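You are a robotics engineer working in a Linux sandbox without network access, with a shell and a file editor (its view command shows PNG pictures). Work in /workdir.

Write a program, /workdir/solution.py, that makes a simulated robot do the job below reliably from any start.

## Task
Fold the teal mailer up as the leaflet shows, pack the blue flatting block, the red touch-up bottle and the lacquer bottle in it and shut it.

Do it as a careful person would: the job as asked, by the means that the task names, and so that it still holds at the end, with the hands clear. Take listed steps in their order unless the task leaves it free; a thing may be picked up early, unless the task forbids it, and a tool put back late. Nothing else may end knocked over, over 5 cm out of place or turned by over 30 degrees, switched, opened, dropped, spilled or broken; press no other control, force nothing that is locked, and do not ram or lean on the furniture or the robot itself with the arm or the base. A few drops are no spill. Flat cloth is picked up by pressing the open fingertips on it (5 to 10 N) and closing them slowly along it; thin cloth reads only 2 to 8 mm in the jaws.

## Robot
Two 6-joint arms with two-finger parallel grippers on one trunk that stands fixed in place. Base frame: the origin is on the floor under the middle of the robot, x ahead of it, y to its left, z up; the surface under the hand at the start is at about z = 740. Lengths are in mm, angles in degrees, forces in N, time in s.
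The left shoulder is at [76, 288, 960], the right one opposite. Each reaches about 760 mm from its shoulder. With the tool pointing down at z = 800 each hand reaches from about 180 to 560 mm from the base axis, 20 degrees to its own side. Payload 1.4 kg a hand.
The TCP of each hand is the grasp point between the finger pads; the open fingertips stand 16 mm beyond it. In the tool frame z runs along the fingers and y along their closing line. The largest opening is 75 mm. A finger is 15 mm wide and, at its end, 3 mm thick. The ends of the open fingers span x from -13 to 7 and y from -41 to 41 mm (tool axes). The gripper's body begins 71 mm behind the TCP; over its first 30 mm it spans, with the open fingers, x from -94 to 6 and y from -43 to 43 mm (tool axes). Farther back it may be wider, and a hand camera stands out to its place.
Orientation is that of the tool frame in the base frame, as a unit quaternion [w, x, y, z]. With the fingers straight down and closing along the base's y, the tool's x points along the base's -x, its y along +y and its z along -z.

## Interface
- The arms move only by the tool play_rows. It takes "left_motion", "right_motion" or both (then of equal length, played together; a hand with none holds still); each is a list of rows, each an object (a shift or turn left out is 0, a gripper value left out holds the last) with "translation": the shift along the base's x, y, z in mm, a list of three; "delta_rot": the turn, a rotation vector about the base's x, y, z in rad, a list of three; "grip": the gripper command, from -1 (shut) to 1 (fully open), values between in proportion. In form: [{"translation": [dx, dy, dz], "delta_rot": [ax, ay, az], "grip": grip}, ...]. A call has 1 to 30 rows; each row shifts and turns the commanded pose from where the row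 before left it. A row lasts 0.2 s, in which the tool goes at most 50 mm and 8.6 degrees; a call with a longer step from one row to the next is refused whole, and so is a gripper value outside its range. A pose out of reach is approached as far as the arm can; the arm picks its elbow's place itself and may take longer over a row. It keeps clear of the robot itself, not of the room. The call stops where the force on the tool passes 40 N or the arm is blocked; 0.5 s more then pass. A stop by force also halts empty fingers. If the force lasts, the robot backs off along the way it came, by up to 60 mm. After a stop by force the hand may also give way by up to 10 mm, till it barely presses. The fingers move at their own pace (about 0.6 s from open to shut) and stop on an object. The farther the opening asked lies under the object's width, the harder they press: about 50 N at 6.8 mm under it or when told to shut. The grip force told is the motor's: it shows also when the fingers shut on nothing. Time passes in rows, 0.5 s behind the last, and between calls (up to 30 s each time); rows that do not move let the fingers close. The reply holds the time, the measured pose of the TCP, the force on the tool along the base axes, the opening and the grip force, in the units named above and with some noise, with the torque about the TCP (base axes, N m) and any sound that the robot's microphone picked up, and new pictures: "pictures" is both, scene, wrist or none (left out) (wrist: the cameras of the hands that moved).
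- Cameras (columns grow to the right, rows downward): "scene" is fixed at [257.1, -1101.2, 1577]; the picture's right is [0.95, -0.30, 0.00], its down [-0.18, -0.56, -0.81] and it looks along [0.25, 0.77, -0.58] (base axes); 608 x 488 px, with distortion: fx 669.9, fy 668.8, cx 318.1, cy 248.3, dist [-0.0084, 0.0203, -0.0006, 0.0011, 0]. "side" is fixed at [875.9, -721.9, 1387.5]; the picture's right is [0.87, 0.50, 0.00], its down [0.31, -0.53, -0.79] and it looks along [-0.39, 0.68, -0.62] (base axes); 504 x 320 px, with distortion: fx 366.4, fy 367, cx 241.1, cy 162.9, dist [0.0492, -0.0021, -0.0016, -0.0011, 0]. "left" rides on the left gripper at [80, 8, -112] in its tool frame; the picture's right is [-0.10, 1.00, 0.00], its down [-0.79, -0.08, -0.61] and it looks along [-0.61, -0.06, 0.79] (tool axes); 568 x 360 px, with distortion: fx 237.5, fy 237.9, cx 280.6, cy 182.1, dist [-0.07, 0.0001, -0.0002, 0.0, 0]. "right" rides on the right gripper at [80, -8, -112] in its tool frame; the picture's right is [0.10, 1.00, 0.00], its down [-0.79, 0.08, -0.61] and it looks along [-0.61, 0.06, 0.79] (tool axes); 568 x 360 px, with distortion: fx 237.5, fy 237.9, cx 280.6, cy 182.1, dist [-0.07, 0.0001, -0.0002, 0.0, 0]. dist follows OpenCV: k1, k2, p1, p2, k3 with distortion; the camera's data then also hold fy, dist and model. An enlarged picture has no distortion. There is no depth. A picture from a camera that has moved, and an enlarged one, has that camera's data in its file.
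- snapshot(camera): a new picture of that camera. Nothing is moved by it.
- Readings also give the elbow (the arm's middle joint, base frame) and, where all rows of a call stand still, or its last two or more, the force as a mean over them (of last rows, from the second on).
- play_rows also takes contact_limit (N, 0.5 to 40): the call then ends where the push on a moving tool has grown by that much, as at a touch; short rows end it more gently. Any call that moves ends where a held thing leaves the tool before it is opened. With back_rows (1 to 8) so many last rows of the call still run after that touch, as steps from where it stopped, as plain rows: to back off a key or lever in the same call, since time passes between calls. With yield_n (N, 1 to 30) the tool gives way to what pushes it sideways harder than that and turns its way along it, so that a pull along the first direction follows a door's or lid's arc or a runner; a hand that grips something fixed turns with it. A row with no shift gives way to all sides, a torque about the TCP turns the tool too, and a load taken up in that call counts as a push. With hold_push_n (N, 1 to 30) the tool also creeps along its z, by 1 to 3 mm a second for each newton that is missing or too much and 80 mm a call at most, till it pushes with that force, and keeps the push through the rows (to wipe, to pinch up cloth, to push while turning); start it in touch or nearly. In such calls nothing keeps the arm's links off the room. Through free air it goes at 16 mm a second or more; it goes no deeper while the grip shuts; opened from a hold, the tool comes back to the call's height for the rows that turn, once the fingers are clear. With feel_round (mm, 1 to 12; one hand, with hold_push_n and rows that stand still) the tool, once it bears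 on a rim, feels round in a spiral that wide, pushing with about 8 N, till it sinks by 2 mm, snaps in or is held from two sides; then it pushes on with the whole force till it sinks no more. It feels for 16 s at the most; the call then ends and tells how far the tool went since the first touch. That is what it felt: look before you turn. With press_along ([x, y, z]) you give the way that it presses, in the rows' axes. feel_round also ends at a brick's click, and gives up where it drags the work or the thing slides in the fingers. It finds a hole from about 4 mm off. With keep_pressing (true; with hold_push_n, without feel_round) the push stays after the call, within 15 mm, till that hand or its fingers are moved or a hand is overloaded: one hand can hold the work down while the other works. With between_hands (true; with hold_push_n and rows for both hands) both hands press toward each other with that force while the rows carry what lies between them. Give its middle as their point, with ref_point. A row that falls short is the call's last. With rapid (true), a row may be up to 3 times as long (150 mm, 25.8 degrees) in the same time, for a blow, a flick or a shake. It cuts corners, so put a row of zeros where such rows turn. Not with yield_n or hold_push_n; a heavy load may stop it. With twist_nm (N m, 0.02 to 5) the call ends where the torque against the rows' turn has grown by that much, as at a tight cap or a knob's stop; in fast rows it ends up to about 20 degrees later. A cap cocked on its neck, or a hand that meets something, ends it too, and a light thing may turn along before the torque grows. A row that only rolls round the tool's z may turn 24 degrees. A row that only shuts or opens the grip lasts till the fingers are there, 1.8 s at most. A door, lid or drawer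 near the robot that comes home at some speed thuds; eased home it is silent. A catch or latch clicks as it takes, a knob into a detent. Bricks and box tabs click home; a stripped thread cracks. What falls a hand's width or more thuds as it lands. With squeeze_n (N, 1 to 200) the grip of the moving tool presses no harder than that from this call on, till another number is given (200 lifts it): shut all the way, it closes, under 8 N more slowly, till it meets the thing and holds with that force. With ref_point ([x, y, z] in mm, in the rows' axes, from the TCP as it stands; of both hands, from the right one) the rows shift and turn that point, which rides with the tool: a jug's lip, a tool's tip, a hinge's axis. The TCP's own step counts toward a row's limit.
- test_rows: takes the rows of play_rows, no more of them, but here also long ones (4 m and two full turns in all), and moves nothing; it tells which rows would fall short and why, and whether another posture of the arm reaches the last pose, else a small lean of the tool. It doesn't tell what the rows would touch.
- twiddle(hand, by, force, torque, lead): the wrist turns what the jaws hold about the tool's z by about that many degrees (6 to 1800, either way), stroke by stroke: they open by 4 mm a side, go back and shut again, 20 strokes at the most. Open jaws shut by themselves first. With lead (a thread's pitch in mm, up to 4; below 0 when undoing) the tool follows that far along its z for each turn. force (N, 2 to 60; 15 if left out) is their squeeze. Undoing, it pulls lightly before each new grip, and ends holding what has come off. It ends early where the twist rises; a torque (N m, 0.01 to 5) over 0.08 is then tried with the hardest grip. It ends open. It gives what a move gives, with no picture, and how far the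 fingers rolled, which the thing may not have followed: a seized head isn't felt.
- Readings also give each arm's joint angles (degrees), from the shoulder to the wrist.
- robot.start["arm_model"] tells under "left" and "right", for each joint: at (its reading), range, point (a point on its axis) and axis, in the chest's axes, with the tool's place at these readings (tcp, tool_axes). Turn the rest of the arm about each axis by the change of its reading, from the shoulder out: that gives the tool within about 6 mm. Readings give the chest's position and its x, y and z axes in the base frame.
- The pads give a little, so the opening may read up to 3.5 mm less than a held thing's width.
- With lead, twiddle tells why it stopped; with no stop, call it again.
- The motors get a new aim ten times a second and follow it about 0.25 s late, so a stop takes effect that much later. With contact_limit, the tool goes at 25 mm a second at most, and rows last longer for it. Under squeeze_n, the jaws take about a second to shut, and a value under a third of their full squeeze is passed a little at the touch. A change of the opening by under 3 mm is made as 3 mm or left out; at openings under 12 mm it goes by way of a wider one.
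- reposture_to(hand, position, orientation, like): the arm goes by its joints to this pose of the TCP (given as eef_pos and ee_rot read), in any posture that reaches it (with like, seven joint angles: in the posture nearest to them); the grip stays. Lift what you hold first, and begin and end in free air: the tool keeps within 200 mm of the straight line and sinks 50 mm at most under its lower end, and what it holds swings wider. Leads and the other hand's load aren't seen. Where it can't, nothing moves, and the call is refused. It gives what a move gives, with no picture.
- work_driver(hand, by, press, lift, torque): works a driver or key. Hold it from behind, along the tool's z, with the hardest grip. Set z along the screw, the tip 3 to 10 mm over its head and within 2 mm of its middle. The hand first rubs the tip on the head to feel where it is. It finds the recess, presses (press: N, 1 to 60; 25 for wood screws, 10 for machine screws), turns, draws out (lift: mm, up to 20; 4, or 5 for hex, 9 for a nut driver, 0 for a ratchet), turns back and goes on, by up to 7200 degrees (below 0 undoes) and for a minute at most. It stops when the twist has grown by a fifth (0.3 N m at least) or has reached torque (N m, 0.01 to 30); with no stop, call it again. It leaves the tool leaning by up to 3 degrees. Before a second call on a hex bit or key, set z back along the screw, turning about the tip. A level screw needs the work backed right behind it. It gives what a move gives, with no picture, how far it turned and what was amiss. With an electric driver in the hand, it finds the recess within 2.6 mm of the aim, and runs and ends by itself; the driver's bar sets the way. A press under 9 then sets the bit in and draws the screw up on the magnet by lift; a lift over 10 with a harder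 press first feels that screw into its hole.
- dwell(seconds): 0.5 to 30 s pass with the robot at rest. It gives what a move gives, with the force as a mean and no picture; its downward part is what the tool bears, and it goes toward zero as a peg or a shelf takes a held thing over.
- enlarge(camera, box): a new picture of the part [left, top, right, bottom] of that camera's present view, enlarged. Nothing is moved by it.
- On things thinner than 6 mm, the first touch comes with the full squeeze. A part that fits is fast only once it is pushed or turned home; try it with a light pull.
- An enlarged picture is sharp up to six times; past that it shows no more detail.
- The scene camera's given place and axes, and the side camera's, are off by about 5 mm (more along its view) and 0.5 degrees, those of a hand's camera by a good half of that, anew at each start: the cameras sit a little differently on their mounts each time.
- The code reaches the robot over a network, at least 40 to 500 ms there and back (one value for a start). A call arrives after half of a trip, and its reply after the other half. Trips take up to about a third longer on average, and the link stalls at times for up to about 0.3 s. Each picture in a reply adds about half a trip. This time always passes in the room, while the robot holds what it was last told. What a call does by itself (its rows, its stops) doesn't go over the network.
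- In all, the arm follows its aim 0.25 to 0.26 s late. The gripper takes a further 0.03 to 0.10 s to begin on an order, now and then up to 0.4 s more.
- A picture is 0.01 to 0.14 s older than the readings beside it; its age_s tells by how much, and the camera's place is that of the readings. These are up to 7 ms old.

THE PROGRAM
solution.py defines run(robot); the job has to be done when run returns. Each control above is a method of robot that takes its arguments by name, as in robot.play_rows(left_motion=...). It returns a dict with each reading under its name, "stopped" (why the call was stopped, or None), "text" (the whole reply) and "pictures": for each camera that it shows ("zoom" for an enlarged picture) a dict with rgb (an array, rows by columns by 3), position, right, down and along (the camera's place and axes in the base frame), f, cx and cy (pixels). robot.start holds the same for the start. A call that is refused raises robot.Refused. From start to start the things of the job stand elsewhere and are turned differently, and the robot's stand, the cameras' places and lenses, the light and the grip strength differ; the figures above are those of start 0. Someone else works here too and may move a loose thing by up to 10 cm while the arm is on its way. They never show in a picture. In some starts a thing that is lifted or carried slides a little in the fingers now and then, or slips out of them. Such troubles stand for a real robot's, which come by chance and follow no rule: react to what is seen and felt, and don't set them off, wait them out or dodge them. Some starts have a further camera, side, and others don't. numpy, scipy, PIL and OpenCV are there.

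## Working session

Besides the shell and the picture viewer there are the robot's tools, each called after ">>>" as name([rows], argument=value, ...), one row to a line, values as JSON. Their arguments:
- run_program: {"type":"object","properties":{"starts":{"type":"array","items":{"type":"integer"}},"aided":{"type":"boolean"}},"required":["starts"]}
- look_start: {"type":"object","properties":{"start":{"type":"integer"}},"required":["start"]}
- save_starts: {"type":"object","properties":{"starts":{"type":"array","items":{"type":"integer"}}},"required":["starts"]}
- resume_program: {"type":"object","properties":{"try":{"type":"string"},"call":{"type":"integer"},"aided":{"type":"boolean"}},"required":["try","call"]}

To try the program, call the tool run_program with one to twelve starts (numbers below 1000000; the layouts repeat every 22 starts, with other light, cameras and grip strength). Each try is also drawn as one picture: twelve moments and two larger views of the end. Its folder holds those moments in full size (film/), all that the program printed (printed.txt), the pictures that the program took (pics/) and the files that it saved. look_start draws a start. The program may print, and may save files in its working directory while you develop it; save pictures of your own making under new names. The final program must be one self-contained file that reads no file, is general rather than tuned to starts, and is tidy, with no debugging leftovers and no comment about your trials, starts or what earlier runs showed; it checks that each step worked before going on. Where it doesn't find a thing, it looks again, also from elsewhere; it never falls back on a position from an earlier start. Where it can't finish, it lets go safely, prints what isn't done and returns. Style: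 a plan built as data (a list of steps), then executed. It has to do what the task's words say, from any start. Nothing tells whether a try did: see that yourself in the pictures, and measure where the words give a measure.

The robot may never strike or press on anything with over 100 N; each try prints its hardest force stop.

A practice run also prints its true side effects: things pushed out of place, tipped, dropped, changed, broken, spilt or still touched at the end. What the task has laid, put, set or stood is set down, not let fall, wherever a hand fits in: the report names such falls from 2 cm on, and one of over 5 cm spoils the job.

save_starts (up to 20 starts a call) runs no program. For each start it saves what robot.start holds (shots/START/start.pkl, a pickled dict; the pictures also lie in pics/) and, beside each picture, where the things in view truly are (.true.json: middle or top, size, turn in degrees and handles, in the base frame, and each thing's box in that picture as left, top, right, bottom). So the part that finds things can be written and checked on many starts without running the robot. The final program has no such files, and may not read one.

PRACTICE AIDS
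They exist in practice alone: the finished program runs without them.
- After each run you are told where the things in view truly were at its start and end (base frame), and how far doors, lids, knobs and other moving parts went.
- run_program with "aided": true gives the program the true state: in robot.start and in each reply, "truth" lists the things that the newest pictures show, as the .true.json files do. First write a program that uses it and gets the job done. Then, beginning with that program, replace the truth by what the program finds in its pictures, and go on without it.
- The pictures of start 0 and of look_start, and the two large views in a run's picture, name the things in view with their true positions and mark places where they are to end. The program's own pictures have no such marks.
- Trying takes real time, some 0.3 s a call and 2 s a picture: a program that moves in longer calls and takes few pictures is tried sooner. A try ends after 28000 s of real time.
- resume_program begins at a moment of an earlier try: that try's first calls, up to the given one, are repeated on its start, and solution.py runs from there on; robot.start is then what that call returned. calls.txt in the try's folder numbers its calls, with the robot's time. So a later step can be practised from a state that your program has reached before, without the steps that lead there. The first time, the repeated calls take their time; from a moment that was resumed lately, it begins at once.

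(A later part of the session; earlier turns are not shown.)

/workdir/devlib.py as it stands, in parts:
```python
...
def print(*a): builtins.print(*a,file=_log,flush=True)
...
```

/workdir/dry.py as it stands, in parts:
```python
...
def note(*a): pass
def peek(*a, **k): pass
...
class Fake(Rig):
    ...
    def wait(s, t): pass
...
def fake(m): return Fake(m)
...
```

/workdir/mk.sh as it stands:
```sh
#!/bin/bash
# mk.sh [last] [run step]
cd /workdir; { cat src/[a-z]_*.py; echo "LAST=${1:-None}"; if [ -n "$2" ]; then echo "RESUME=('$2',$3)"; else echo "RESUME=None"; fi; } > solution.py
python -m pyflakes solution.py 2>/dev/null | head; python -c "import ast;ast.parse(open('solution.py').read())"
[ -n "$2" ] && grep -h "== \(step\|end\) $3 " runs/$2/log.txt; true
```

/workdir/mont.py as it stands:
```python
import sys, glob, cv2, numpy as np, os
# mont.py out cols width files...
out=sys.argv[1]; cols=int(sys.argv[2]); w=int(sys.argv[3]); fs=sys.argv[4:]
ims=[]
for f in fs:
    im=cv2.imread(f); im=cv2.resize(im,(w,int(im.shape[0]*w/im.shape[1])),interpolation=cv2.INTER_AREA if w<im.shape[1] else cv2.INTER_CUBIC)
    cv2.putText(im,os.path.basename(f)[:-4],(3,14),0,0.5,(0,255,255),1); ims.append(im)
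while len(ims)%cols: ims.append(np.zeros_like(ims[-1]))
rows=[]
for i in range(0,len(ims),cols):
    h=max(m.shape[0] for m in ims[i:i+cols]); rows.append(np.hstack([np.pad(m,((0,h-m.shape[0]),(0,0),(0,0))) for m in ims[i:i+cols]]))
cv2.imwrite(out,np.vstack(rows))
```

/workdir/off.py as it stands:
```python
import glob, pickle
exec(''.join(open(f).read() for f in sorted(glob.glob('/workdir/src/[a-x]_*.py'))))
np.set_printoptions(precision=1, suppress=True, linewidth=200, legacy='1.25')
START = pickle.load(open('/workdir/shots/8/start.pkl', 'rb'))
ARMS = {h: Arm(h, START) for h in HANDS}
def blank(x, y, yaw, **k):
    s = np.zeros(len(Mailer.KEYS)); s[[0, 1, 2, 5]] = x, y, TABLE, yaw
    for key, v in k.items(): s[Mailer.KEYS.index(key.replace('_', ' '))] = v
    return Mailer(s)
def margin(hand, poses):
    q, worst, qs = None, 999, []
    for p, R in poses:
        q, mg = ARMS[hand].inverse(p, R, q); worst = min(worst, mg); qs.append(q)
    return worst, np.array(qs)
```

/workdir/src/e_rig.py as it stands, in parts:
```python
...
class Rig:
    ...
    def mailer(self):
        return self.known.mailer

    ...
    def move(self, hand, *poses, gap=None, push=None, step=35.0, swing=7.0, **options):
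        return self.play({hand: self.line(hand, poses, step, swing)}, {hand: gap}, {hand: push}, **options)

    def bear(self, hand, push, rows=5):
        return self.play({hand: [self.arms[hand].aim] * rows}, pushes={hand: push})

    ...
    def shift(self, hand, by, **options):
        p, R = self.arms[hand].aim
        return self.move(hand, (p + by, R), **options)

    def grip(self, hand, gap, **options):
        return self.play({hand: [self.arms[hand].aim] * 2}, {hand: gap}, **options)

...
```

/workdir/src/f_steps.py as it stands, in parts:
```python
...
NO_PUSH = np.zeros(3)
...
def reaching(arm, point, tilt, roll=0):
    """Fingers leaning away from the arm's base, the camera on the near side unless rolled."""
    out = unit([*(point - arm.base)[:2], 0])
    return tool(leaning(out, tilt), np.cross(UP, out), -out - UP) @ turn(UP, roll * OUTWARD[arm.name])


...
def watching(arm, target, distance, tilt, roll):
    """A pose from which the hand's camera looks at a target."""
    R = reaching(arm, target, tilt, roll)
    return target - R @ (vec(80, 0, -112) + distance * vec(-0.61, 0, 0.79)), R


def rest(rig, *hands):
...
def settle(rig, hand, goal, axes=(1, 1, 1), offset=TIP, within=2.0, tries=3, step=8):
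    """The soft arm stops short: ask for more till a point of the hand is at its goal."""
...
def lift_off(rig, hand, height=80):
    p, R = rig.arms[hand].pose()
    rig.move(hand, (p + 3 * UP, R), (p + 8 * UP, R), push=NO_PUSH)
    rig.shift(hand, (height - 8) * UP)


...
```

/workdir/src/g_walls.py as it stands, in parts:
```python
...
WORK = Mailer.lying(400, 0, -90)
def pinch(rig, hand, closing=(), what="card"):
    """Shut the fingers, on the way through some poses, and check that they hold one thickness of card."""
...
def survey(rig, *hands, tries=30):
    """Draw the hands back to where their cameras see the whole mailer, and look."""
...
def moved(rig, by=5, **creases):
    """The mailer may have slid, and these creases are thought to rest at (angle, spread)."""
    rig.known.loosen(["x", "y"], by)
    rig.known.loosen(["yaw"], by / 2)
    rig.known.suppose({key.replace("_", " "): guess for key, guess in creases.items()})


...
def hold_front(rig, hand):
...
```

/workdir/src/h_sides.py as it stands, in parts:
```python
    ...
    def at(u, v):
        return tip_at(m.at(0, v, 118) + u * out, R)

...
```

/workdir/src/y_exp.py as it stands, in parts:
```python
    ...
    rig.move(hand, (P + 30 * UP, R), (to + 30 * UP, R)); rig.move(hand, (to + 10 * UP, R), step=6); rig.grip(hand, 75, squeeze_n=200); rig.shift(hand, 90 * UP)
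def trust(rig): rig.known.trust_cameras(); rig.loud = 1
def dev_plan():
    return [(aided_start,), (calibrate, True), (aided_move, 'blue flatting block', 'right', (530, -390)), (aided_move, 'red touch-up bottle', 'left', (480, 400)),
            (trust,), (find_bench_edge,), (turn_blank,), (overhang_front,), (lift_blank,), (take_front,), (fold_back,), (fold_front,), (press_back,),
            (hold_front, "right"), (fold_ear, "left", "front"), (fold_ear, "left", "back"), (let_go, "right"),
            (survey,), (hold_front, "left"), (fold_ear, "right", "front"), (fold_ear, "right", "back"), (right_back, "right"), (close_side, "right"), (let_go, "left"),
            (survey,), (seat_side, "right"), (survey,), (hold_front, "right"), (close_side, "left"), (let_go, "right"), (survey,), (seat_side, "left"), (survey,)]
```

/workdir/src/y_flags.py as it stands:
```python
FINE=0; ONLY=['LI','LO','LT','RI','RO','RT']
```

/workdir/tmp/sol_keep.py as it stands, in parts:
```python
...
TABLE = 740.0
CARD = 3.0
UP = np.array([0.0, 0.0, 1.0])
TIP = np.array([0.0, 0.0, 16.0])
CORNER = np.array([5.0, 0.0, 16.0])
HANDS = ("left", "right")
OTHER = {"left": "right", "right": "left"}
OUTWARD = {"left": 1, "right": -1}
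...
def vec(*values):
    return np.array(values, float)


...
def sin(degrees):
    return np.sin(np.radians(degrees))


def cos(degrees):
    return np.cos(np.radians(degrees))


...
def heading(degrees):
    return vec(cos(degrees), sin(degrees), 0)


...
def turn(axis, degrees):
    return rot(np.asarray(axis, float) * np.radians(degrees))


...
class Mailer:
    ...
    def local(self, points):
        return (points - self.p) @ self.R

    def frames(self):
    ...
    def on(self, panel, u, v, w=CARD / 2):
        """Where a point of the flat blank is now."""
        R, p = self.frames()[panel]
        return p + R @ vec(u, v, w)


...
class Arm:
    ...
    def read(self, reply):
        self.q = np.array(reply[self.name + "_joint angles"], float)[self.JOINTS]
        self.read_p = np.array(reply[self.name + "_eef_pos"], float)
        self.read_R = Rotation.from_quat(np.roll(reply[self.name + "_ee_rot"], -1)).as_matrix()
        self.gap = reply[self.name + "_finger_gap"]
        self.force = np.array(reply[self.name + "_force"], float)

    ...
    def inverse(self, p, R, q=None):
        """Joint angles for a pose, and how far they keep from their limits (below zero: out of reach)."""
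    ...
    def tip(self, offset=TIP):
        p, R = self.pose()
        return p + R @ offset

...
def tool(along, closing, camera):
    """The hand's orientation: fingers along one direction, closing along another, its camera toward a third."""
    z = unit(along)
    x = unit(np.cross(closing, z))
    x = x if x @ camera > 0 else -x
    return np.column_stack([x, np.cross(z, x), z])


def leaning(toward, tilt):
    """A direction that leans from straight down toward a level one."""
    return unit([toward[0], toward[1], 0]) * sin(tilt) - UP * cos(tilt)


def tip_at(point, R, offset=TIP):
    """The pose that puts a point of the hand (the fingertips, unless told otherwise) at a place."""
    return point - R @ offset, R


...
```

>>> resume_program(try="048_start8", call=285, aided=true)

```text
start 8: the program ran to its end; ended at 665 s after 84 calls; force stops 0; side effects: none; picture: runs/056_start8/film.png
truly, at the start (base frame, mm): teal mailer middle [442.0, 18.0, 741.0], turned 162.0 degrees; blue flatting block middle [456.0, -307.0, 750.0], turned -114.0 degrees; teal mailer inside top [440.0, 15.0, 743.0], turned 162.0 degrees; red touch-up bottle middle [403.0, 218.0, 760.0], turned 129.0 degrees; lacquer bottle middle [560.0, 326.0, 760.0], turned -149.0 degrees; teal mailer right lid wing middle [298.0, -103.0, 741.0], turned to 0.0 degrees (shut 90.0, open 0.0); teal mailer right back ear middle [318.0, -25.0, 741.0], turned to 0.0 degrees (shut 90.0, open 0.0); teal mailer right front ear middle [368.0, 127.0, 741.0], turned to -0.0 degrees (shut 90.0, open 0.0); teal mailer lid middle [391.0, -135.0, 741.0], turned to -0.0 degrees (shut 90.0, open 0.0); teal mailer back wall middle [416.0, -59.0, 741.0], turned to -0.0 degrees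 (shut 90.0, open 0.0); teal mailer tuck flap middle [367.0, -207.0, 741.0], turned to -0.0 degrees (shut 90.0, open 0.0); teal mailer right wall top middle [295.0, 67.0, 741.0], turned to -0.0 degrees (shut 90.0, open 0.0); teal mailer right outer wall middle [329.0, 56.0, 741.0], turned to -0.0 degrees (shut 90.0, open 0.0); teal mailer right inner wall middle [262.0, 78.0, 741.0], turned to -0.0 degrees (shut 90.0, open 0.0); teal mailer front wall middle [467.0, 95.0, 741.0], turned to 0.0 degrees (shut 90.0, open 0.0); teal mailer left lid wing middle [484.0, -165.0, 741.0], turned to 0.0 degrees (shut 90.0, open 0.0)
truly, at the end (base frame, mm): teal mailer middle [413.0, -2.0, 741.0], turned -93.0 degrees; blue flatting block middle [541.0, -392.0, 750.0], turned -115.0 degrees; teal mailer inside top [417.0, -2.0, 743.0], turned -93.0 degrees; red touch-up bottle middle [478.0, 411.0, 760.0], turned 129.0 degrees; lacquer bottle middle [560.0, 326.0, 760.0], turned -149.0 degrees; teal mailer right lid wing middle [457.0, -103.0, 853.0], turned to 0.4 degrees (shut 90.0, open 0.0); teal mailer right wall top middle [408.0, -84.0, 806.0], turned to 91.7 degrees (shut 90.0, open 0.0); teal mailer left wall top middle [418.0, 81.0, 807.0], turned to 90.2 degrees (shut 90.0, open 0.0); teal mailer left lid wing middle [468.0, 93.0, 853.0], turned to 0.9 degrees (shut 90.0, open 0.0); teal mailer right front ear middle [381.0, -83.0, 772.0], turned to 89.4 degrees (shut 90.0, open 0.0); teal mailer right outer wall middle [408.0, -88.0, 774.0], turned to 89.6 degrees (shut 90.0, open 0.0); teal mailer right inner wall middle [409.0, -81.0, 775.0], turned to 87.7 degrees (shut 90.0, open 0.0); teal mailer left outer wall middle [418.0, 84.0, 774.0], turned to 89.6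 degrees (shut 90.0, open 0.0); teal mailer left inner wall middle [418.0, 77.0, 775.0], turned to 89.2 degrees (shut 90.0, open 0.0); teal mailer tuck flap middle [462.0, -5.0, 930.0], turned to 1.1 degrees (shut 90.0, open 0.0); teal mailer right back ear middle [436.0, -86.0, 773.0], turned to 89.4 degrees (shut 90.0, open 0.0)
truly, parts that move: teal mailer right lid wing turns from 90 (shut) to 0 (open) degrees: 0 at the start, 0 to 1.5 on the way, 0.4 at the end; teal mailer right back ear turns from 90 (shut) to 0 (open) degrees: 0 at the start, 0 to 91.5 on the way, 89.4 at the end; teal mailer right front ear turns from 90 (shut) to 0 (open) degrees: -0 at the start, -0 to 92.3 on the way, 89.4 at the end; teal mailer lid turns from 90 (shut) to 0 (open) degrees: -0 at the start, -0 to 2.3 on the way, 1 at the end; teal mailer back wall turns from 90 (shut) to 0 (open) degrees: -0 at the start, -0 to 89.4 on the way, 89.4 at the end; teal mailer tuck flap turns from 90 (shut) to 0 (open) degrees: -0 at the start, -1.3 to 1.1 on the way, 1.1 at the end; teal mailer right wall top turns from 90 (shut) to 0 (open) degrees: -0 at the start, -0.8 to 91.9 on the way, 91.7 at the end; teal mailer right outer wall turns from 90 (shut) to 0 (open) degrees: -0 at the start, -0 to 90.4 on the way, 89.6 at the end
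```

```bash
cd /workdir && W=200 ./lg; ls shots/8 shots/8/pics
```

```text
--- 056_start8
== step 22 close_side [right] call 285
[67.2 -2.1 22.7] 34.3
peek 295 [414.0, 5.0, 741.0] y-93.0 t0 RI=66 RO=90 RT=88
[79.3 -3.4 24.1] 10.7
peek 298 [414.0, 5.0, 741.0] y-93.0 t0 RI=111 RO=90 RT=69
# 301 heard: click
[80.3 -5.5 24.1] 11.2
peek 303 [414.0, 4.0, 741.0] y-93.0 t0 RI=101 RO=90 RT=80
== step 23 let_go [left] call 305
== step 24 survey [] call 308
look 312 [0.49 0.24 0.27] [403.6 -1.6 740. 0. -0. -93.9] front=90 back=89 lid=2 LFE=85 LBE=83 RFE=90 RBE=90 RO=91 RT=90 RI=90 | true [414.0, 2.0, 741.0] y-93.0 t0 RI=101 RO=90 RT=78
== step 25 seat_side [right] call 312
[ 76.5 -10.9 63.9] [ 1.4 -1.2 21.2]
peek 317 [414.0, 2.0, 741.0] y-93.0 t0 RI=87 RO=90 RT=92
== step 26 survey [] call 320
look 324 [0.48 0.27 0.26] [403.5 -1.6 740. 0. -0. -93.9] front=90 back=89 lid=2 LFE=85 LBE=83 RFE=90 RBE=90 RO=92 RT=90 RI=90 | true [414.0, 2.0, 741.0] y-93.0 t0 RI=88 RO=90 RT=92
== step 27 hold_front [right] call 324
pinch 2.1
== step 28 close_side [left] call 329
[-62. 7.1 25.2] 36.9
peek 339 [418.0, -11.0, 741.0] y-97.0 t0 LI=57 LO=89 LT=98 RI=88 RO=90 RT=92
[-71.7 1.8 25.1] 13.8
peek 342 [415.0, -7.0, 741.0] y-94.0 t0 LI=107 LO=90 LT=69 RI=88 RO=90 RT=92
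# 344 heard: click
[-74.3 -4. 25.5] 9.6
peek 347 [415.0, -6.0, 741.0] y-94.0 t0 LI=101 LO=90 LT=79 RI=88 RO=90 RT=92
== step 29 let_go [right] call 349
# 352 right hand out of reach, approached as far as the arm can: row 4 (row 4: the arm would meet the other arm; short by 10.0 mm and 0.0 degrees)
== step 30 survey [] call 352
look 357 [0.35 0.29 0.22] [403.9 -5.8 740. 0. -0. -94.4] front=89 back=89 lid=2 LFE=90 LBE=90 LO=93 LT=90 LI=90 RFE=90 RBE=90 RO=92 RT=90 RI=90 | true [413.0, -2.0, 741.0] y-93.0 t0 LI=98 LO=90 LT=81 
== step 31 seat_side [left] call 357
[-76.3 -10.5 66.3] [-0.8 3.2 22.6]
peek 362 [413.0, -2.0, 741.0] y-93.0 t0 LI=89 LO=90 LT=90
== step 32 survey [] call 365
look 369 [0.33 0.31 0.22] [403.8 -5.7 740. 0. -0. -94.4] front=89 back=89 lid=2 LFE=90 LBE=90 LO=93 LT=90 LI=90 RFE=90 RBE=90 RO=92 RT=90 RI=90 | true [413.0, -2.0, 741.0] y-93.0 t0 LI=89 LO=90 LT=90 
== end 33 call 369
shots/8:
pics
start.pkl

shots/8/pics:
000_left.json
000_left.png
000_left.true.json
000_right.json
000_right.png
000_right.true.json
000_scene.json
000_scene.png
000_scene.true.json
000_side.json
000_side.png
000_side.true.json
```

```bash
cd /workdir
python mont.py m.jpg 4 456 shots/{0,3,5,9,13,17,18,20}/pics/000_scene.png shots/{0,3,17,20}/pics/000_left.png
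```

```text
(no output)
```

View /workdir/m.jpg

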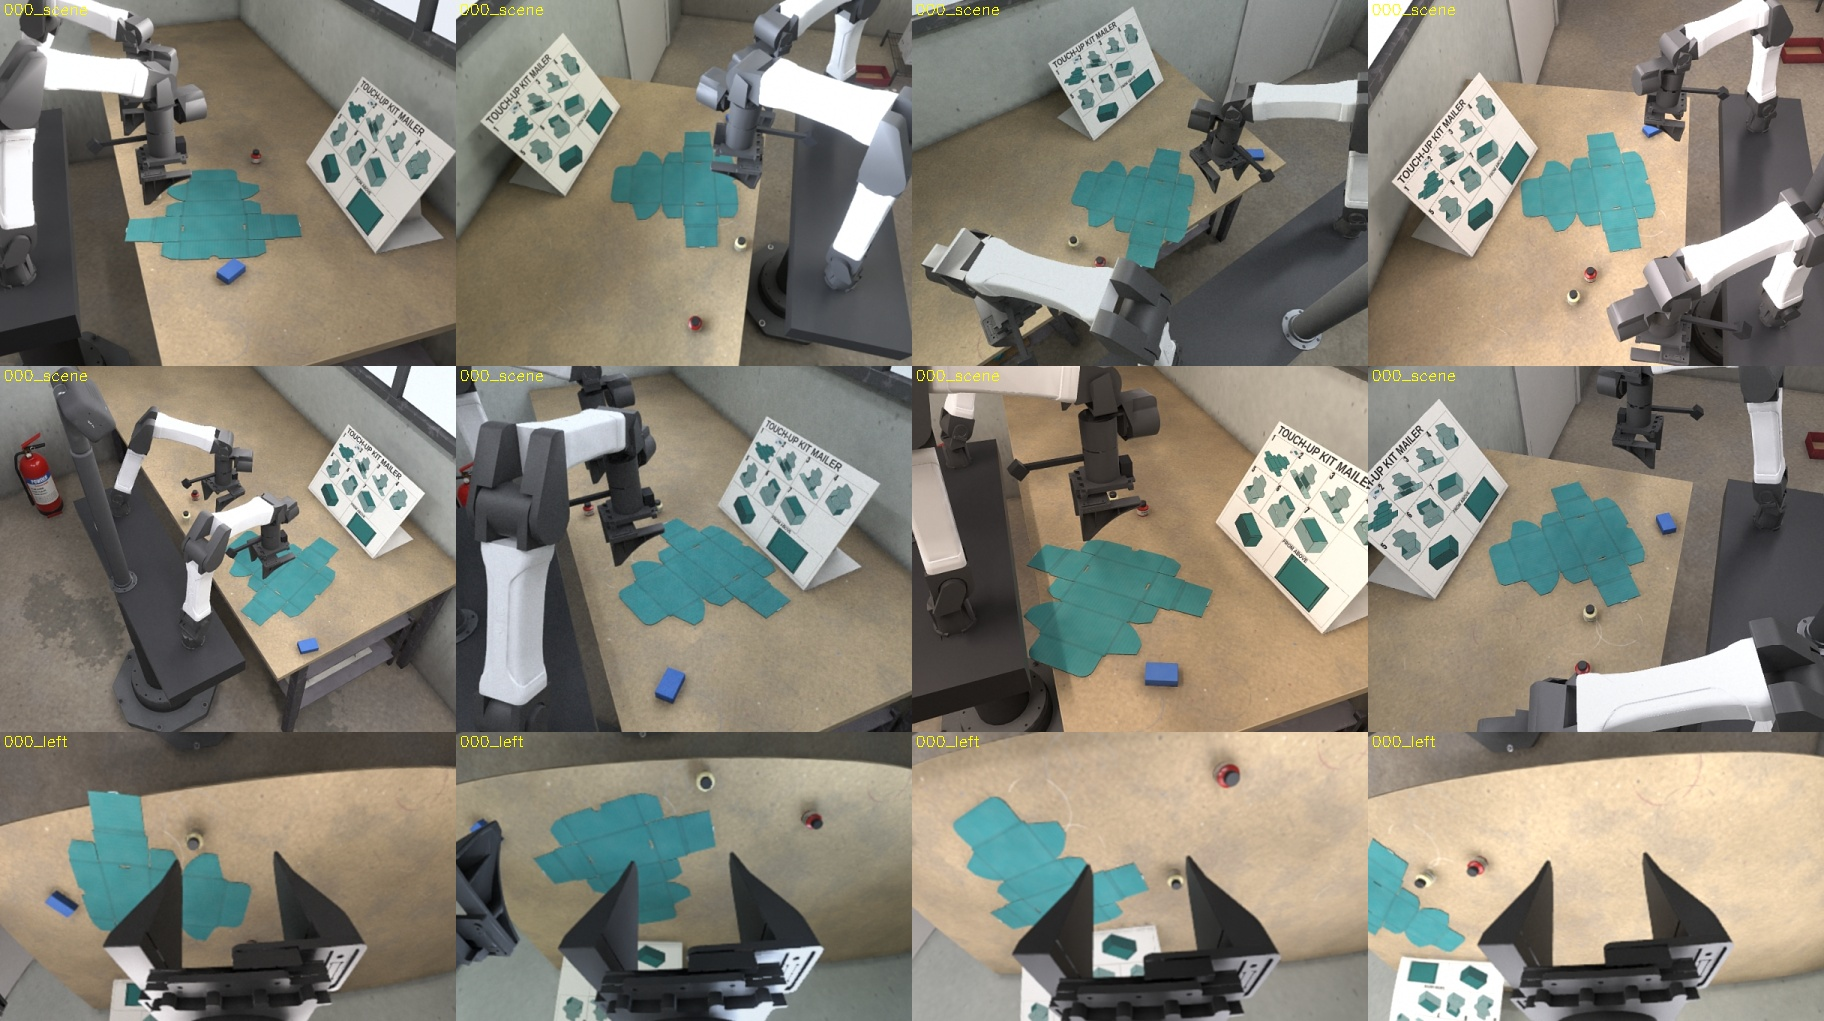

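```bash
cd /workdir && cat > t1.py <<'E'
exec(open('/workdir/dry.py').read())
S=dict(front=90,back=89,**{f'{h}_{n}':90 for h in HANDS for n in ('front_ear','back_ear','outer','top','inner','wing')})
for x,y,yaw in ((403,0,-90),(403,40,-105),(403,60,-120),(430,0,-90),(380,0,-90)):
  for cam in (1,-1):
    row=[]
    for phi in (0,15,30,45,60):
        ms=[];q=None
        for T in (0,15,30,45,60,75,85,95,105,115):
            m=blank(x,y,yaw,tuck=T,**S); R,p=m.frames()['tuck']
            P=m.on('tuck',20,208.6+25); up=R[:,1]
            Rt=tool(-up*cos(phi)-m.u*sin(phi),R[:,2],cam*m.u)
            q,mg=ARMS['right'].inverse(*tip_at(P,Rt),q if q is not None and ms[-1]>-80 else None); ms.append(mg)
        ok=[T for T,g in zip((0,15,30,45,60,75,85,95,105,115),ms) if g>6]
        row.append('%d:%s-%s'%(phi,ok[0],ok[-1]) if ok else '%d:none'%phi)
    print(x,y,yaw,'cam out' if cam>0 else 'cam in',row)
print(ARMS['right'].limits)
E
python t1.py
```

```text
403 0 -90 cam out ['0:15-85', '15:15-85', '30:0-75', '45:0-75', '60:0-75']
403 0 -90 cam in ['0:75-85', '15:60-75', '30:45-75', '45:30-75', '60:30-75']
403 40 -105 cam out ['0:30-85', '15:15-85', '30:0-85', '45:0-75', '60:0-75']
403 40 -105 cam in ['0:none', '15:85-85', '30:75-75', '45:75-75', '60:75-75']
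403 60 -120 cam out ['0:60-60', '15:0-85', '30:0-85', '45:0-85', '60:0-75']
403 60 -120 cam in ['0:none', '15:none', '30:85-85', '45:75-75', '60:none']
430 0 -90 cam out ['0:15-85', '15:15-85', '30:0-75', '45:0-75', '60:0-75']
430 0 -90 cam in ['0:75-85', '15:60-75', '30:30-75', '45:0-75', '60:30-85']
380 0 -90 cam out ['0:15-85', '15:0-85', '30:0-75', '45:0-75', '60:0-75']
380 0 -90 cam in ['0:75-85', '15:60-75', '30:45-75', '45:30-75', '60:45-75']
[[-148.  173.]
 [ -88.  118.]
 [   2.  175.]
 [ -88.   88.]
 [   2.  178.]
 [-118.  118.]]
```

```bash
cd /workdir && cat > src/i_lid.py <<'E'
def fold_wing(rig, hand, deepest=160):
    m, s, arm = rig.mailer, -OUTWARD[hand], rig.arms[hand]

    def along(angle):
        return s * m.u * cos(angle) - m.v * sin(angle)

    def against(angle, radius=41, off=4):
        R = tool(leaning(-s * m.u + m.v * (0.1 + angle / 400), 50), m.v, UP) @ turn(UP, -25 * s)
        give = -8 * cos(angle) * m.v * (off < 10)
        return tip_at(m.at(74.4 * s, 49, 116) + radius * along(angle) - off * along(angle + 90) + give, R)

    p, R = against(0, 44, 26)
    rig.move(hand, (p + 80 * s * m.u + 20 * UP - 90 * m.v, R), (p + 60 * s * m.u, R), gap=0)
    rig.move(hand, (p, R), step=15)
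    settle(rig, hand, p, offset=np.zeros(3), within=3)
    for angle in np.linspace(deepest / 5, deepest, 5):
        rig.move(hand, against(angle - 16), against(angle), step=6, push=2 * along(angle + 90))
    settle(rig, hand, against(deepest)[0], offset=np.zeros(3), tries=2, step=4, within=3)
    note(m.local(arm.tip()), m.local(against(deepest)[0] + against(deepest)[1] @ TIP)), peek(rig, hand, "scene")
    rig.wait(15)
    rig.move(hand, against(130), against(95), against(55, 44), step=10, push=NO_PUSH)
    rig.shift(hand, 60 * s * m.u + 30 * UP - 30 * m.v)
    moved(rig, 3, **{f"{hand} wing": (88, 10)}, lid=(0, 5))
    survey(rig, hand)


def fold_tuck(rig):
    """Pinch the tuck flap and tip it forward, bearing down on the lid so that the box stays put."""
    m, arm = rig.mailer, rig.arms["right"]

    def holding(angle, lid, radius=22):
        up = UP * cos(angle) - m.v * sin(angle)
        point = m.at(10, 49 - 94.6 * sin(lid), 66.5 + 94.6 * cos(lid)) + radius * up
        lean = 30 - angle / 4
        return tip_at(point, tool(-up * cos(lean) - m.u * sin(lean), np.cross(up, m.u), m.u))

    lid = m["lid"]
    rig.move("right", holding(30, lid, 110), holding(8, lid, 75), gap=50)
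    rig.move("right", holding(4, lid), step=12)
    settle(rig, "right", holding(4, lid)[0], offset=np.zeros(3), within=3)
    peek(rig, "left", "scene")
    pinch(rig, "right", what="tuck flap")
    rig.bear("right", -5 * UP)
    rig.move("right", *[holding(angle, -angle / 14) for angle in range(12, 85, 12)], step=8, swing=5)
    note(m.local(arm.tip()), arm.force), peek(rig, "left", "scene")
    rig.move("right", holding(62, 0), holding(44, 0), step=8, swing=6, push=NO_PUSH)
    rig.grip("right", 30)
    rig.move("right", holding(44, 0, 100), step=15)
    moved(rig, 5, tuck=(45, 8), lid=(0, 5))
    survey(rig)


def shut_lid(rig):
    """Straddle the tuck's crease, which bends the flap right in, and bring the lid down like that."""
    m, arm = rig.mailer, rig.arms["right"]
    R = tool(leaning(-m.u, 30), m.v, m.u)

    def astride(lid, depth, gap):
        """The far fingertip touches the lid, so deep below the crease."""
        point = m.at(8, 49 - 94.6 * sin(lid) + (depth * sin(lid) + 1.5) / cos(lid) - gap / 2, 66.5 + 94.6 * cos(lid) - depth)
        return tip_at(point, R, CORNER)

    def wedged(lid, gap=36):
        return astride(lid, (gap - 4) * cos(lid) * cos(55 - lid) / sin(55) if lid < 55 else (gap - 5) * cos(lid) / sin(lid), gap)

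    p = astride(0, 0, 36)[0] + 3 * m.v
    rig.move("right", (p + 75 * UP - 40 * m.v + 40 * m.u, R), (p + 55 * UP, R), gap=36)
    settle(rig, "right", p + 50 * UP, offset=np.zeros(3))
    rig.move("right", (p, R), wedged(3), step=6, push=-3 * UP)
    note(m.local(arm.tip(CORNER))), peek(rig, "left", "scene")
    for lid in (15, 30, 45, 62):
        rig.move("right", wedged(lid - 8), wedged(lid), step=6)
        note(m.local(arm.tip(CORNER)), m.local(wedged(lid)[0] + R @ CORNER)), peek(rig, "left", "scene")
    rig.move("right", astride(64, 14, 64), gap=64, step=8)
    peek(rig, "left", "scene")
    rig.move("right", *[astride(lid, 28 * cos(lid), 64) for lid in (70, 76, 82, 88, 89.9)], step=6, push=-6 * UP)
    note(m.local(arm.tip(CORNER))), peek(rig, "left", "scene")
    lift_off(rig, "right", 60)
    peek(rig, "left", "scene")
    rig.wait(20)
    peek(rig, "left", "scene")
E
python - <<'E'
p='src/i_lid.py'; s=open(p).read()
s=s.replace('''        point = m.at(8, 49 - 94.6 * sin(lid) + (depth * sin(lid) + 1.5) / cos(lid) - gap / 2, 66.5 + 94.6 * cos(lid) - depth)
        return tip_at(point, R, CORNER)''','''        radius = 94.6 - depth / cos(lid)
        return tip_at(m.at(8, 49 - radius * sin(lid) + 1.5 * cos(lid) - gap / 2, 66.5 + radius * cos(lid) + 1.5 * sin(lid)), R, CORNER)''')
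open(p,'w').write(s)
p='src/y_exp.py'; s=open(p).read()
s=s.replace('''(seat_side, "left"), (survey,)]''','''(seat_side, "left"), (survey,),
            (aided_pack, 'blue flatting block', 'right', 33, 4), (aided_pack, 'lacquer bottle', 'left', -38, 22), (aided_pack, 'red touch-up bottle', 'left', -34, -14), (survey,),
            (hold_front, "right"), (fold_wing, "left"), (let_go, "right"), (survey,), (hold_front, "left"), (fold_wing, "right"), (let_go, "left"), (survey,),
            (fold_tuck,), (shut_lid,)]''')
s=s.replace("def trust(",'''def aided_pack(rig, name, hand, u, v):
    t = TRUTH[name]; arm = rig.arms[hand]; m = rig.mailer; P = vec(*t['centre']) - vec(10, 4, 0); P[2] = TABLE + 10
    rest(rig, OTHER[hand])
    R = reaching(arm, P, 30)
    if 'block' in name: R = max((tool(leaning(heading(t['yaw'] + k), 30), heading(t['yaw'] + 90), -UP) for k in (0, 180)), key=lambda R: arm.inverse(*tip_at(P, R))[1])
    rig.move(hand, tip_at(P + 80 * UP, R), gap=75); peek(rig, hand)
    rig.move(hand, tip_at(P + 15 * UP, R), step=15); settle(rig, hand, P); peek(rig, hand); rig.grip(hand, 0, squeeze_n=25); gap = arm.gap; h = arm.tip()[2] - TABLE
    note('got', gap, h)
    R2 = tool(leaning(m.v, 30), m.u, -UP); to = m.at(u, v, CARD + h)
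    rig.move(hand, tip_at(P + 90 * UP, R), tip_at(m.at(u, v - 15, 105), R2), step=25); peek(rig, hand)
    settle(rig, hand, m.at(u, v, 85), (1, 1, 0)); rig.move(hand, tip_at(to + 15 * UP, R2), step=12); settle(rig, hand, to + 6 * UP); rig.shift(hand, -8 * UP, step=3)
    note(m.local(arm.tip()), arm.force); peek(rig, hand)
    rig.grip(hand, gap + 8, squeeze_n=200); rig.shift(hand, 85 * UP - 25 * m.v, step=12); peek(rig, hand); note(TRUTH[name]['centre'], TRUTH['teal mailer']['centre'])
    rest(rig, hand)
def trust(''')
open(p,'w').write(s)
E
cat > t1.py <<'E'
exec(open('/workdir/dry.py').read())
S=dict(front=90,back=89,**{f'{h}_{n}':90 for h in HANDS for n in ('front_ear','back_ear','outer','top','inner')})
for h in HANDS:
    rig=fake(blank(403,0,-94,**S)); rig.quiet=True; survey(rig); hold_front(rig,OTHER[h]); rig.quiet=False; fold_wing(rig,h)
print('tuck'); rig=fake(blank(403,0,-94,**S,left_wing=90,right_wing=90)); survey(rig); fold_tuck(rig)
print('shut'); shut_lid(rig)
E
python t1.py | cut -c1-200
```

```text
fold_wing                l mg 38 tip[-111.   24.  116.] fin:LW=-1 tip:LW=-1
fold_wing                l mg 23 tip[-52.  19. 116.] fin:LW=9
fold_wing                l mg 19 tip[-37.  39. 116.] fin:LW=-1 fin:lid=0 tip:lid=2
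fold_wing                l mg 20 tip[-103.   11.  116.] fin:lid=6 fin:LW=-1
fold_wing                r mg 33 tip[111.  24. 116.] fin:RW=-1 tip:RW=-1
fold_wing                r mg 13 tip[ 52.  19. 116.] fin:RW=9
fold_wing                r mg 10 tip[ 37.  39. 116.] fin:RW=-1 fin:lid=0 tip:lid=2
fold_wing                r mg 11 tip[103.  11. 116.] fin:lid=6 fin:RW=-1
tuck
fold_tuck                r mg 29 tip[ 10.  39. 235.] fin:HAND=19 rail:HAND=21
fold_tuck                r mg 30 tip[ 10.  47. 183.] fin:HAND=42
fold_tuck>pinch          r mg 35 tip[ 10.  47. 183.] tip:tuck=-1 fin:tuck=0
fold_tuck                r mg 35 tip[ 10.  47. 183.] tip:tuck=-1 fin:tuck=0
fold_tuck                r mg 20 tip[ 10.  37. 163.] tip:tuck=-1 fin:tuck=-1 rail:HAND=0 fin:HAND=6 body:HAND=3
fold_tuck                r mg 33 tip[ 10.  34. 177.] fin:HAND=3 rail:HAND=1 body:HAND=2
fold_tuck                r mg 62 tip[ 10.  34. 177.] fin:HAND=9 rail:HAND=1 body:HAND=10
fold_tuck                r mg 61 tip[ 10. -20. 233.] fin:HAND=1 rail:HAND=1 body:HAND=9 tip:HAND=43
fold_tuck>survey         l mg 28 tip[-128.  -89.  167.] fin:HAND=5 rail:HAND=12 body:HAND=11
fold_tuck>survey         r mg 28 tip[140. -74. 167.] fin:HAND=12 rail:HAND=23
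shut
shut_lid                 r mg 26 tip[  4.  29. 140.] tip:tuck=-1 fin:tuck=-1 fin:HAND=33 rail:HAND=33 tip:lid=-1 fin:lid=1 rail:tuck=8
shut_lid                 r mg 43 tip[  4.  16. 132.] tip:lid=1 tip:tuck=2 fin:lid=-1 fin:tuck=-1 rail:tuck=1 fin:HAND=26 rail:HAND=26
shut_lid                 r mg 47 tip[  4.   3. 121.] fin:lid=6 fin:tuck=-1 rail:tuck=-1 fin:HAND=24 rail:HAND=22
shut_lid                 r mg 51 tip[  4.  -8. 110.] fin:tuck=-1 rail:tuck=-1 fin:HAND=25 rail:HAND=20
shut_lid                 r mg 54 tip[  4. -21.  98.] fin:tuck=-1 rail:tuck=-1 fin:HAND=29 rail:HAND=19
shut_lid                 r mg 58 tip[  4. -39.  98.] fin:tuck=-1 rail:tuck=-1 fin:HAND=18 rail:HAND=11 body:HAND=42
shut_lid                 r mg 60 tip[  4. -50.  71.] fin:tuck=-1 rail:tuck=9 fin:HAND=20 rail:HAND=12 body:HAND=39
shut_lid>lift_off        r mg 65 tip[  4. -50.  79.] fin:tuck=3 fin:HAND=31 rail:HAND=24 body:HAND=39
shut_lid>lift_off        r mg 54 tip[  4. -50. 131.] fin:tuck=2 fin:HAND=5 rail:HAND=2 body:HAND=28
```

```bash
cd /workdir && python - <<'E'
p='src/i_lid.py'; s=open(p).read()
s=s.replace('''    lid = m["lid"]
''','''    lid = m["lid"]
    stand_by(rig, "left")
''').replace('''    moved(rig, 5, tuck=(45, 8), lid=(0, 5))
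    survey(rig)''','''    moved(rig, 5, tuck=(45, 8), lid=(0, 5))
    survey(rig, "right")''')
s='''def stand_by(rig, hand):
    """Watch the box from the side, out of the other hand's way."""
    rig.move(hand, watching(rig.arms[hand], rig.mailer.at(-50 * OUTWARD[hand], 25, 70), 410, 15, 0))


'''+s
open(p,'w').write(s)
E
python t1.py | cut -c1-200 | grep -E "HAND|stand|mg -|mg  "; echo "FINE=0; ONLY=['lid','tuck','LW','RW','back']" > src/y_flags.py; ./mk.sh 45 056_start8 33
```

```text
fold_tuck                r mg 29 tip[ 10.  39. 235.] fin:HAND=44
fold_tuck                r mg 61 tip[ 10. -20. 233.] rail:HAND=28 fin:HAND=36
fold_tuck>survey         r mg 28 tip[140. -74. 167.] fin:HAND=44 rail:HAND=36
== end 33 call 369
```

>>> resume_program(try="056_start8", call=369, aided=true)

```text
start 8: the program ran to its end; ended at 752 s after 63 calls; force stops 0; side effects: none; picture: runs/057_start8/film.png
truly, at the start (base frame, mm): teal mailer middle [442.0, 18.0, 741.0], turned 162.0 degrees; blue flatting block middle [456.0, -307.0, 750.0], turned -114.0 degrees; teal mailer inside top [440.0, 15.0, 743.0], turned 162.0 degrees; red touch-up bottle middle [403.0, 218.0, 760.0], turned 129.0 degrees; lacquer bottle middle [560.0, 326.0, 760.0], turned -149.0 degrees; teal mailer right lid wing middle [298.0, -103.0, 741.0], turned to 0.0 degrees (shut 90.0, open 0.0); teal mailer right back ear middle [318.0, -25.0, 741.0], turned to 0.0 degrees (shut 90.0, open 0.0); teal mailer right front ear middle [368.0, 127.0, 741.0], turned to -0.0 degrees (shut 90.0, open 0.0); teal mailer lid middle [391.0, -135.0, 741.0], turned to -0.0 degrees (shut 90.0, open 0.0); teal mailer back wall middle [416.0, -59.0, 741.0], turned to -0.0 degrees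 (shut 90.0, open 0.0); teal mailer tuck flap middle [367.0, -207.0, 741.0], turned to -0.0 degrees (shut 90.0, open 0.0); teal mailer right wall top middle [295.0, 67.0, 741.0], turned to -0.0 degrees (shut 90.0, open 0.0); teal mailer right outer wall middle [329.0, 56.0, 741.0], turned to -0.0 degrees (shut 90.0, open 0.0); teal mailer right inner wall middle [262.0, 78.0, 741.0], turned to -0.0 degrees (shut 90.0, open 0.0); teal mailer front wall middle [467.0, 95.0, 741.0], turned to 0.0 degrees (shut 90.0, open 0.0); teal mailer left lid wing middle [484.0, -165.0, 741.0], turned to 0.0 degrees (shut 90.0, open 0.0)
truly, at the end (base frame, mm): teal mailer middle [300.0, -132.0, 790.0], turned -62.0 degrees; blue flatting block middle [386.0, -215.0, 750.0], turned -158.0 degrees; teal mailer inside top [301.0, -131.0, 786.0], turned -62.0 degrees; red touch-up bottle middle [406.0, 34.0, 760.0], turned 111.0 degrees; lacquer bottle middle [436.0, 45.0, 760.0], turned -155.0 degrees; teal mailer front wall middle [329.0, -117.0, 839.0], turned to 90.1 degrees (shut 90.0, open 0.0); teal mailer right front ear middle [366.0, -191.0, 818.0], turned to 89.4 degrees (shut 90.0, open 0.0); teal mailer right inner wall middle [366.0, -186.0, 790.0], turned to 90.2 degrees (shut 90.0, open 0.0); teal mailer right outer wall middle [369.0, -193.0, 790.0], turned to 89.6 degrees (shut 90.0, open 0.0); teal mailer right wall top middle [396.0, -175.0, 790.0], turned to 89.1 degrees (shut 90.0, open 0.0); teal mailer left inner wall middle [293.0, -46.0, 790.0], turned to 89.4 degrees (shut 90.0, open 0.0); teal mailer left outer wall middle [289.0, -40.0, 790.0], turned to 89.6 degrees (shut 90.0, open 0.0); teal mailer right back ear middle [366.0, -191.0, 763.0], turned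 to 89.4 degrees (shut 90.0, open 0.0); teal mailer left wall top middle [319.0, -28.0, 790.0], turned to 90.0 degrees (shut 90.0, open 0.0); teal mailer back wall middle [329.0, -117.0, 742.0], turned to 90.5 degrees (shut 90.0, open 0.0); teal mailer left back ear middle [289.0, -44.0, 763.0], turned to 89.4 degrees (shut 90.0, open 0.0)
truly, parts that move: teal mailer right lid wing turns from 90 (shut) to 0 (open) degrees: 0 at the start, 0 to 1.5 on the way, 1.2 at the end; teal mailer right back ear turns from 90 (shut) to 0 (open) degrees: 0 at the start, 0 to 91.5 on the way, 89.4 at the end; teal mailer right front ear turns from 90 (shut) to 0 (open) degrees: -0 at the start, -0 to 92.3 on the way, 89.4 at the end; teal mailer lid turns from 90 (shut) to 0 (open) degrees: -0 at the start, -0 to 4.4 on the way, 2.4 at the end; teal mailer back wall turns from 90 (shut) to 0 (open) degrees: -0 at the start, -0 to 90.7 on the way, 90.5 at the end; teal mailer tuck flap turns from 90 (shut) to 0 (open) degrees: -0 at the start, -1.3 to 1.5 on the way, 1 at the end; teal mailer right wall top turns from 90 (shut) to 0 (open) degrees: -0 at the start, -0.8 to 91.9 on the way, 89.1 at the end; teal mailer right outer wall turns from 90 (shut) to 0 (open) degrees: -0 at the start, -0 to 90.4 on the way, 89.6 at the end
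```

```bash
cd /workdir && W=230 ./lg | sed -E 's/ (LFE|LBE|LO|LT|LI|RFE|RBE|RO|RT|RI)=[0-9]+//g'; ls runs/057*/*.jpg | xargs -n1 basename | tr '\n' ' '
```

```text
--- 057_start8
== step 33 aided_pack [blue flatting block right 33 4] call 369
peek 372 [413.0, -2.0, 741.0] y-93.0 t0
peek 375 [413.0, -2.0, 741.0] y-93.0 t0
got 37.2 6.9
peek 378 [403.0, 74.0, 741.0] y-89.0 t0 back=90 lid=3
[31.9 4.2 10.9] [-0.7 -0.2 3.4]
peek 385 [423.0, 103.0, 741.0] y-88.0 t0 back=89
peek 388 [425.0, 110.0, 741.0] y-89.0 t0 back=89
[405.0 -32.0 750.0] [425.0 110.0 741.0]
== step 34 aided_pack [lacquer bottle left -38 22] call 389
peek 392 [425.0, 110.0, 741.0] y-89.0 t0 back=89
peek 395 [425.0, 110.0, 741.0] y-89.0 t0 back=89
got 30.7 8.8
peek 398 [361.0, -75.0, 741.0] y-79.0 t0 back=91 lid=4
[-44.7 9.8 8.3] [-0.5 -0.3 2. ]
peek 406 [273.0, -144.0, 784.0] y-63.0 t62 back=91 lid=3
peek 409 [301.0, -130.0, 790.0] y-62.0 t90 back=90 lid=2
[433.0 44.0 760.0] [301.0 -130.0 790.0]
== step 35 aided_pack [red touch-up bottle left -34 -14] call 410
peek 413 [301.0, -130.0, 790.0] y-62.0 t90 back=90
peek 416 [301.0, -130.0, 790.0] y-62.0 t90 back=90
got 30.9 8.7
peek 419 [301.0, -130.0, 790.0] y-62.0 t90 back=90 lid=2
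[-34.2 -12.7 11.1] [0.6 0.8 0.6]
peek 424 [301.0, -130.0, 790.0] y-62.0 t90 back=90 lid=2
peek 427 [300.0, -132.0, 790.0] y-62.0 t90 back=90 lid=2
[406.0 34.0 760.0] [300.0 -132.0 790.0]
== step 36 survey [] call 428
look 432 [0.01 0.02 0.01] [403.9 -5.7 740. 0. -0. -94.4] front=89 back=89 lid=2 | true [300.0, -132.0, 790.0] y-62.0 t90 back=90
Traceback (most recent call last): File "solution.py", line 1397, in run note('== step', i, step.__name__, args, 'call', rig.robot.n); _dump(rig, 'ck%d.pkl' % i); step(rig, *args) ~~~~^^^^^^^^^^^^ File "solution.py", line 1018, in
v372_right.jpg v375_right.jpg v378_right.jpg v385_right.jpg v388_right.jpg v392_left.jpg v395_left.jpg v398_left.jpg v406_left.jpg v409_left.jpg v413_left.jpg v416_left.jpg v419_left.jpg v424_left.jpg v427_left.jpg v432_left.jpg v432_right.jpg v432_scene.jpg 
```

```bash
cd /workdir && python mont.py m.jpg 3 568 runs/057*/v{372_right,392_left,413_left,378_right,395_left,419_left}.jpg
```

```text
(no output)
```

View /workdir/m.jpg

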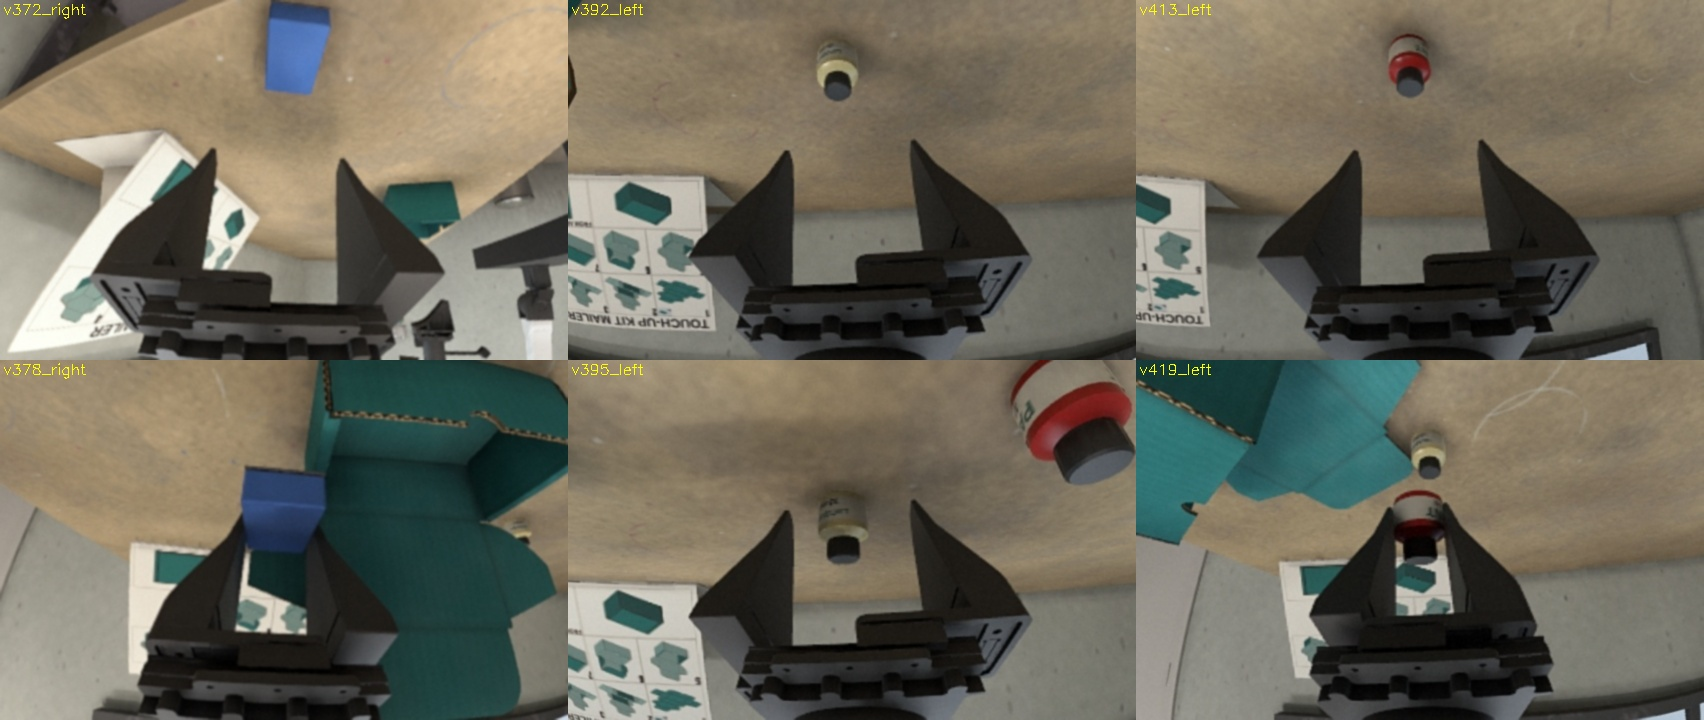

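```bash
cd /workdir && python - <<'E'
p='src/y_exp.py'; s=open(p).read()
s=s.replace("rig.move(hand, tip_at(P + 90 * UP, R), tip_at(m.at(u, v - 15, 105), R2), step=25); peek(rig, hand)","rig.move(hand, tip_at(P + 90 * UP, R), tip_at(m.at(-230 * OUTWARD[hand], -30, 105), R2), tip_at(m.at(u, v - 25, 105), R2), step=25)")
s=s.replace("gap=75); peek(rig, hand)","gap=75)").replace("settle(rig, hand, P); peek(rig, hand);","settle(rig, hand, P);").replace("note(m.local(arm.tip()), arm.force); peek(rig, hand)","note(m.local(arm.tip()), arm.force)").replace("settle(rig, hand, m.at(u, v, 85), (1, 1, 0));","rig.move(hand, tip_at(m.at(u, v, 85), R2)); settle(rig, hand, m.at(u, v, 85), (1, 1, 0));")
open(p,'w').write(s)
E
cat > t1.py <<'E'
exec(open('/workdir/dry.py').read())
S=dict(front=90,back=89,**{f'{h}_{n}':90 for h in HANDS for n in ('front_ear','back_ear','outer','top','inner')})
for hand,u,v,g in (('right',33,4,37),('left',-38,22,31),('left',-34,-14,31)):
    rig=fake(blank(403,0,-94,**S)); m=rig.mailer; R2 = tool(leaning(m.v, 30), m.u, -UP)
    rig.move(hand, tip_at(m.at(-230 * OUTWARD[hand], -30, 105), R2),gap=g); rig.move(hand,tip_at(m.at(u, v - 25, 105), R2)); rig.move(hand,tip_at(m.at(u,v,85),R2)); rig.move(hand,tip_at(m.at(u,v,11),R2),step=10); rig.grip(hand,g+8); rig.shift(hand, 85 * UP - 25 * m.v, step=12); rest(rig,hand); print()
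E
python t1.py | cut -c1-200
```

```text
                         r mg 61 tip[33.  4. 85.] fin:tuck=9 rail:tuck=9
                         r mg 63 tip[33.  4. 11.] fin:tuck=8 rail:tuck=8 fin:lid=8 rail:lid=8 fin:RW=8 fin:RT=6 fin:RI=6 rail:RW=8 fin:RFE=10
                         r mg 67 tip[33.  4. 11.] fin:lid=8 fin:RFE=6 fin:RW=8 fin:RO=8 fin:RT=2 fin:RI=2 rail:lid=8 rail:RW=8
                         r mg 59 tip[ 33. -21.  96.] fin:RFE=9 fin:RT=5 fin:RI=5

                         l mg 64 tip[-38.  22.  85.] fin:lid=8 fin:tuck=-1 rail:tuck=-0
                         l mg 66 tip[-38.  22.  11.] fin:lid=-1 fin:tuck=-1 fin:LW=-1 rail:tuck=-1 rail:lid=-1 rail:LW=-1 fin:LT=4 fin:LI=4
                         l mg 69 tip[-38.  22.  11.] fin:lid=-1 fin:LFE=7 fin:LBE=9 fin:LW=-1 fin:LO=6 fin:LT=0 fin:LI=0 rail:lid=-1 rail:tuck=6 rail:LW=-1
                         l mg 64 tip[-38.  -3.  96.] fin:lid=-1 fin:LW=-1 fin:LO=9 fin:LT=3 fin:LI=3 rail:lid=-1 rail:tuck=-0 rail:LW=-1 fin:tuck=-0

                         l mg 62 tip[-34. -14.  11.] fin:front=-1 fin:LT=9 fin:LI=9
                         l mg 62 tip[-34. -14.  11.] fin:front=-1 fin:LFE=8 fin:LT=5 fin:LI=5
                         l mg 61 tip[-34. -39.  96.] fin:front=-1 fin:LT=7 fin:LI=7
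```

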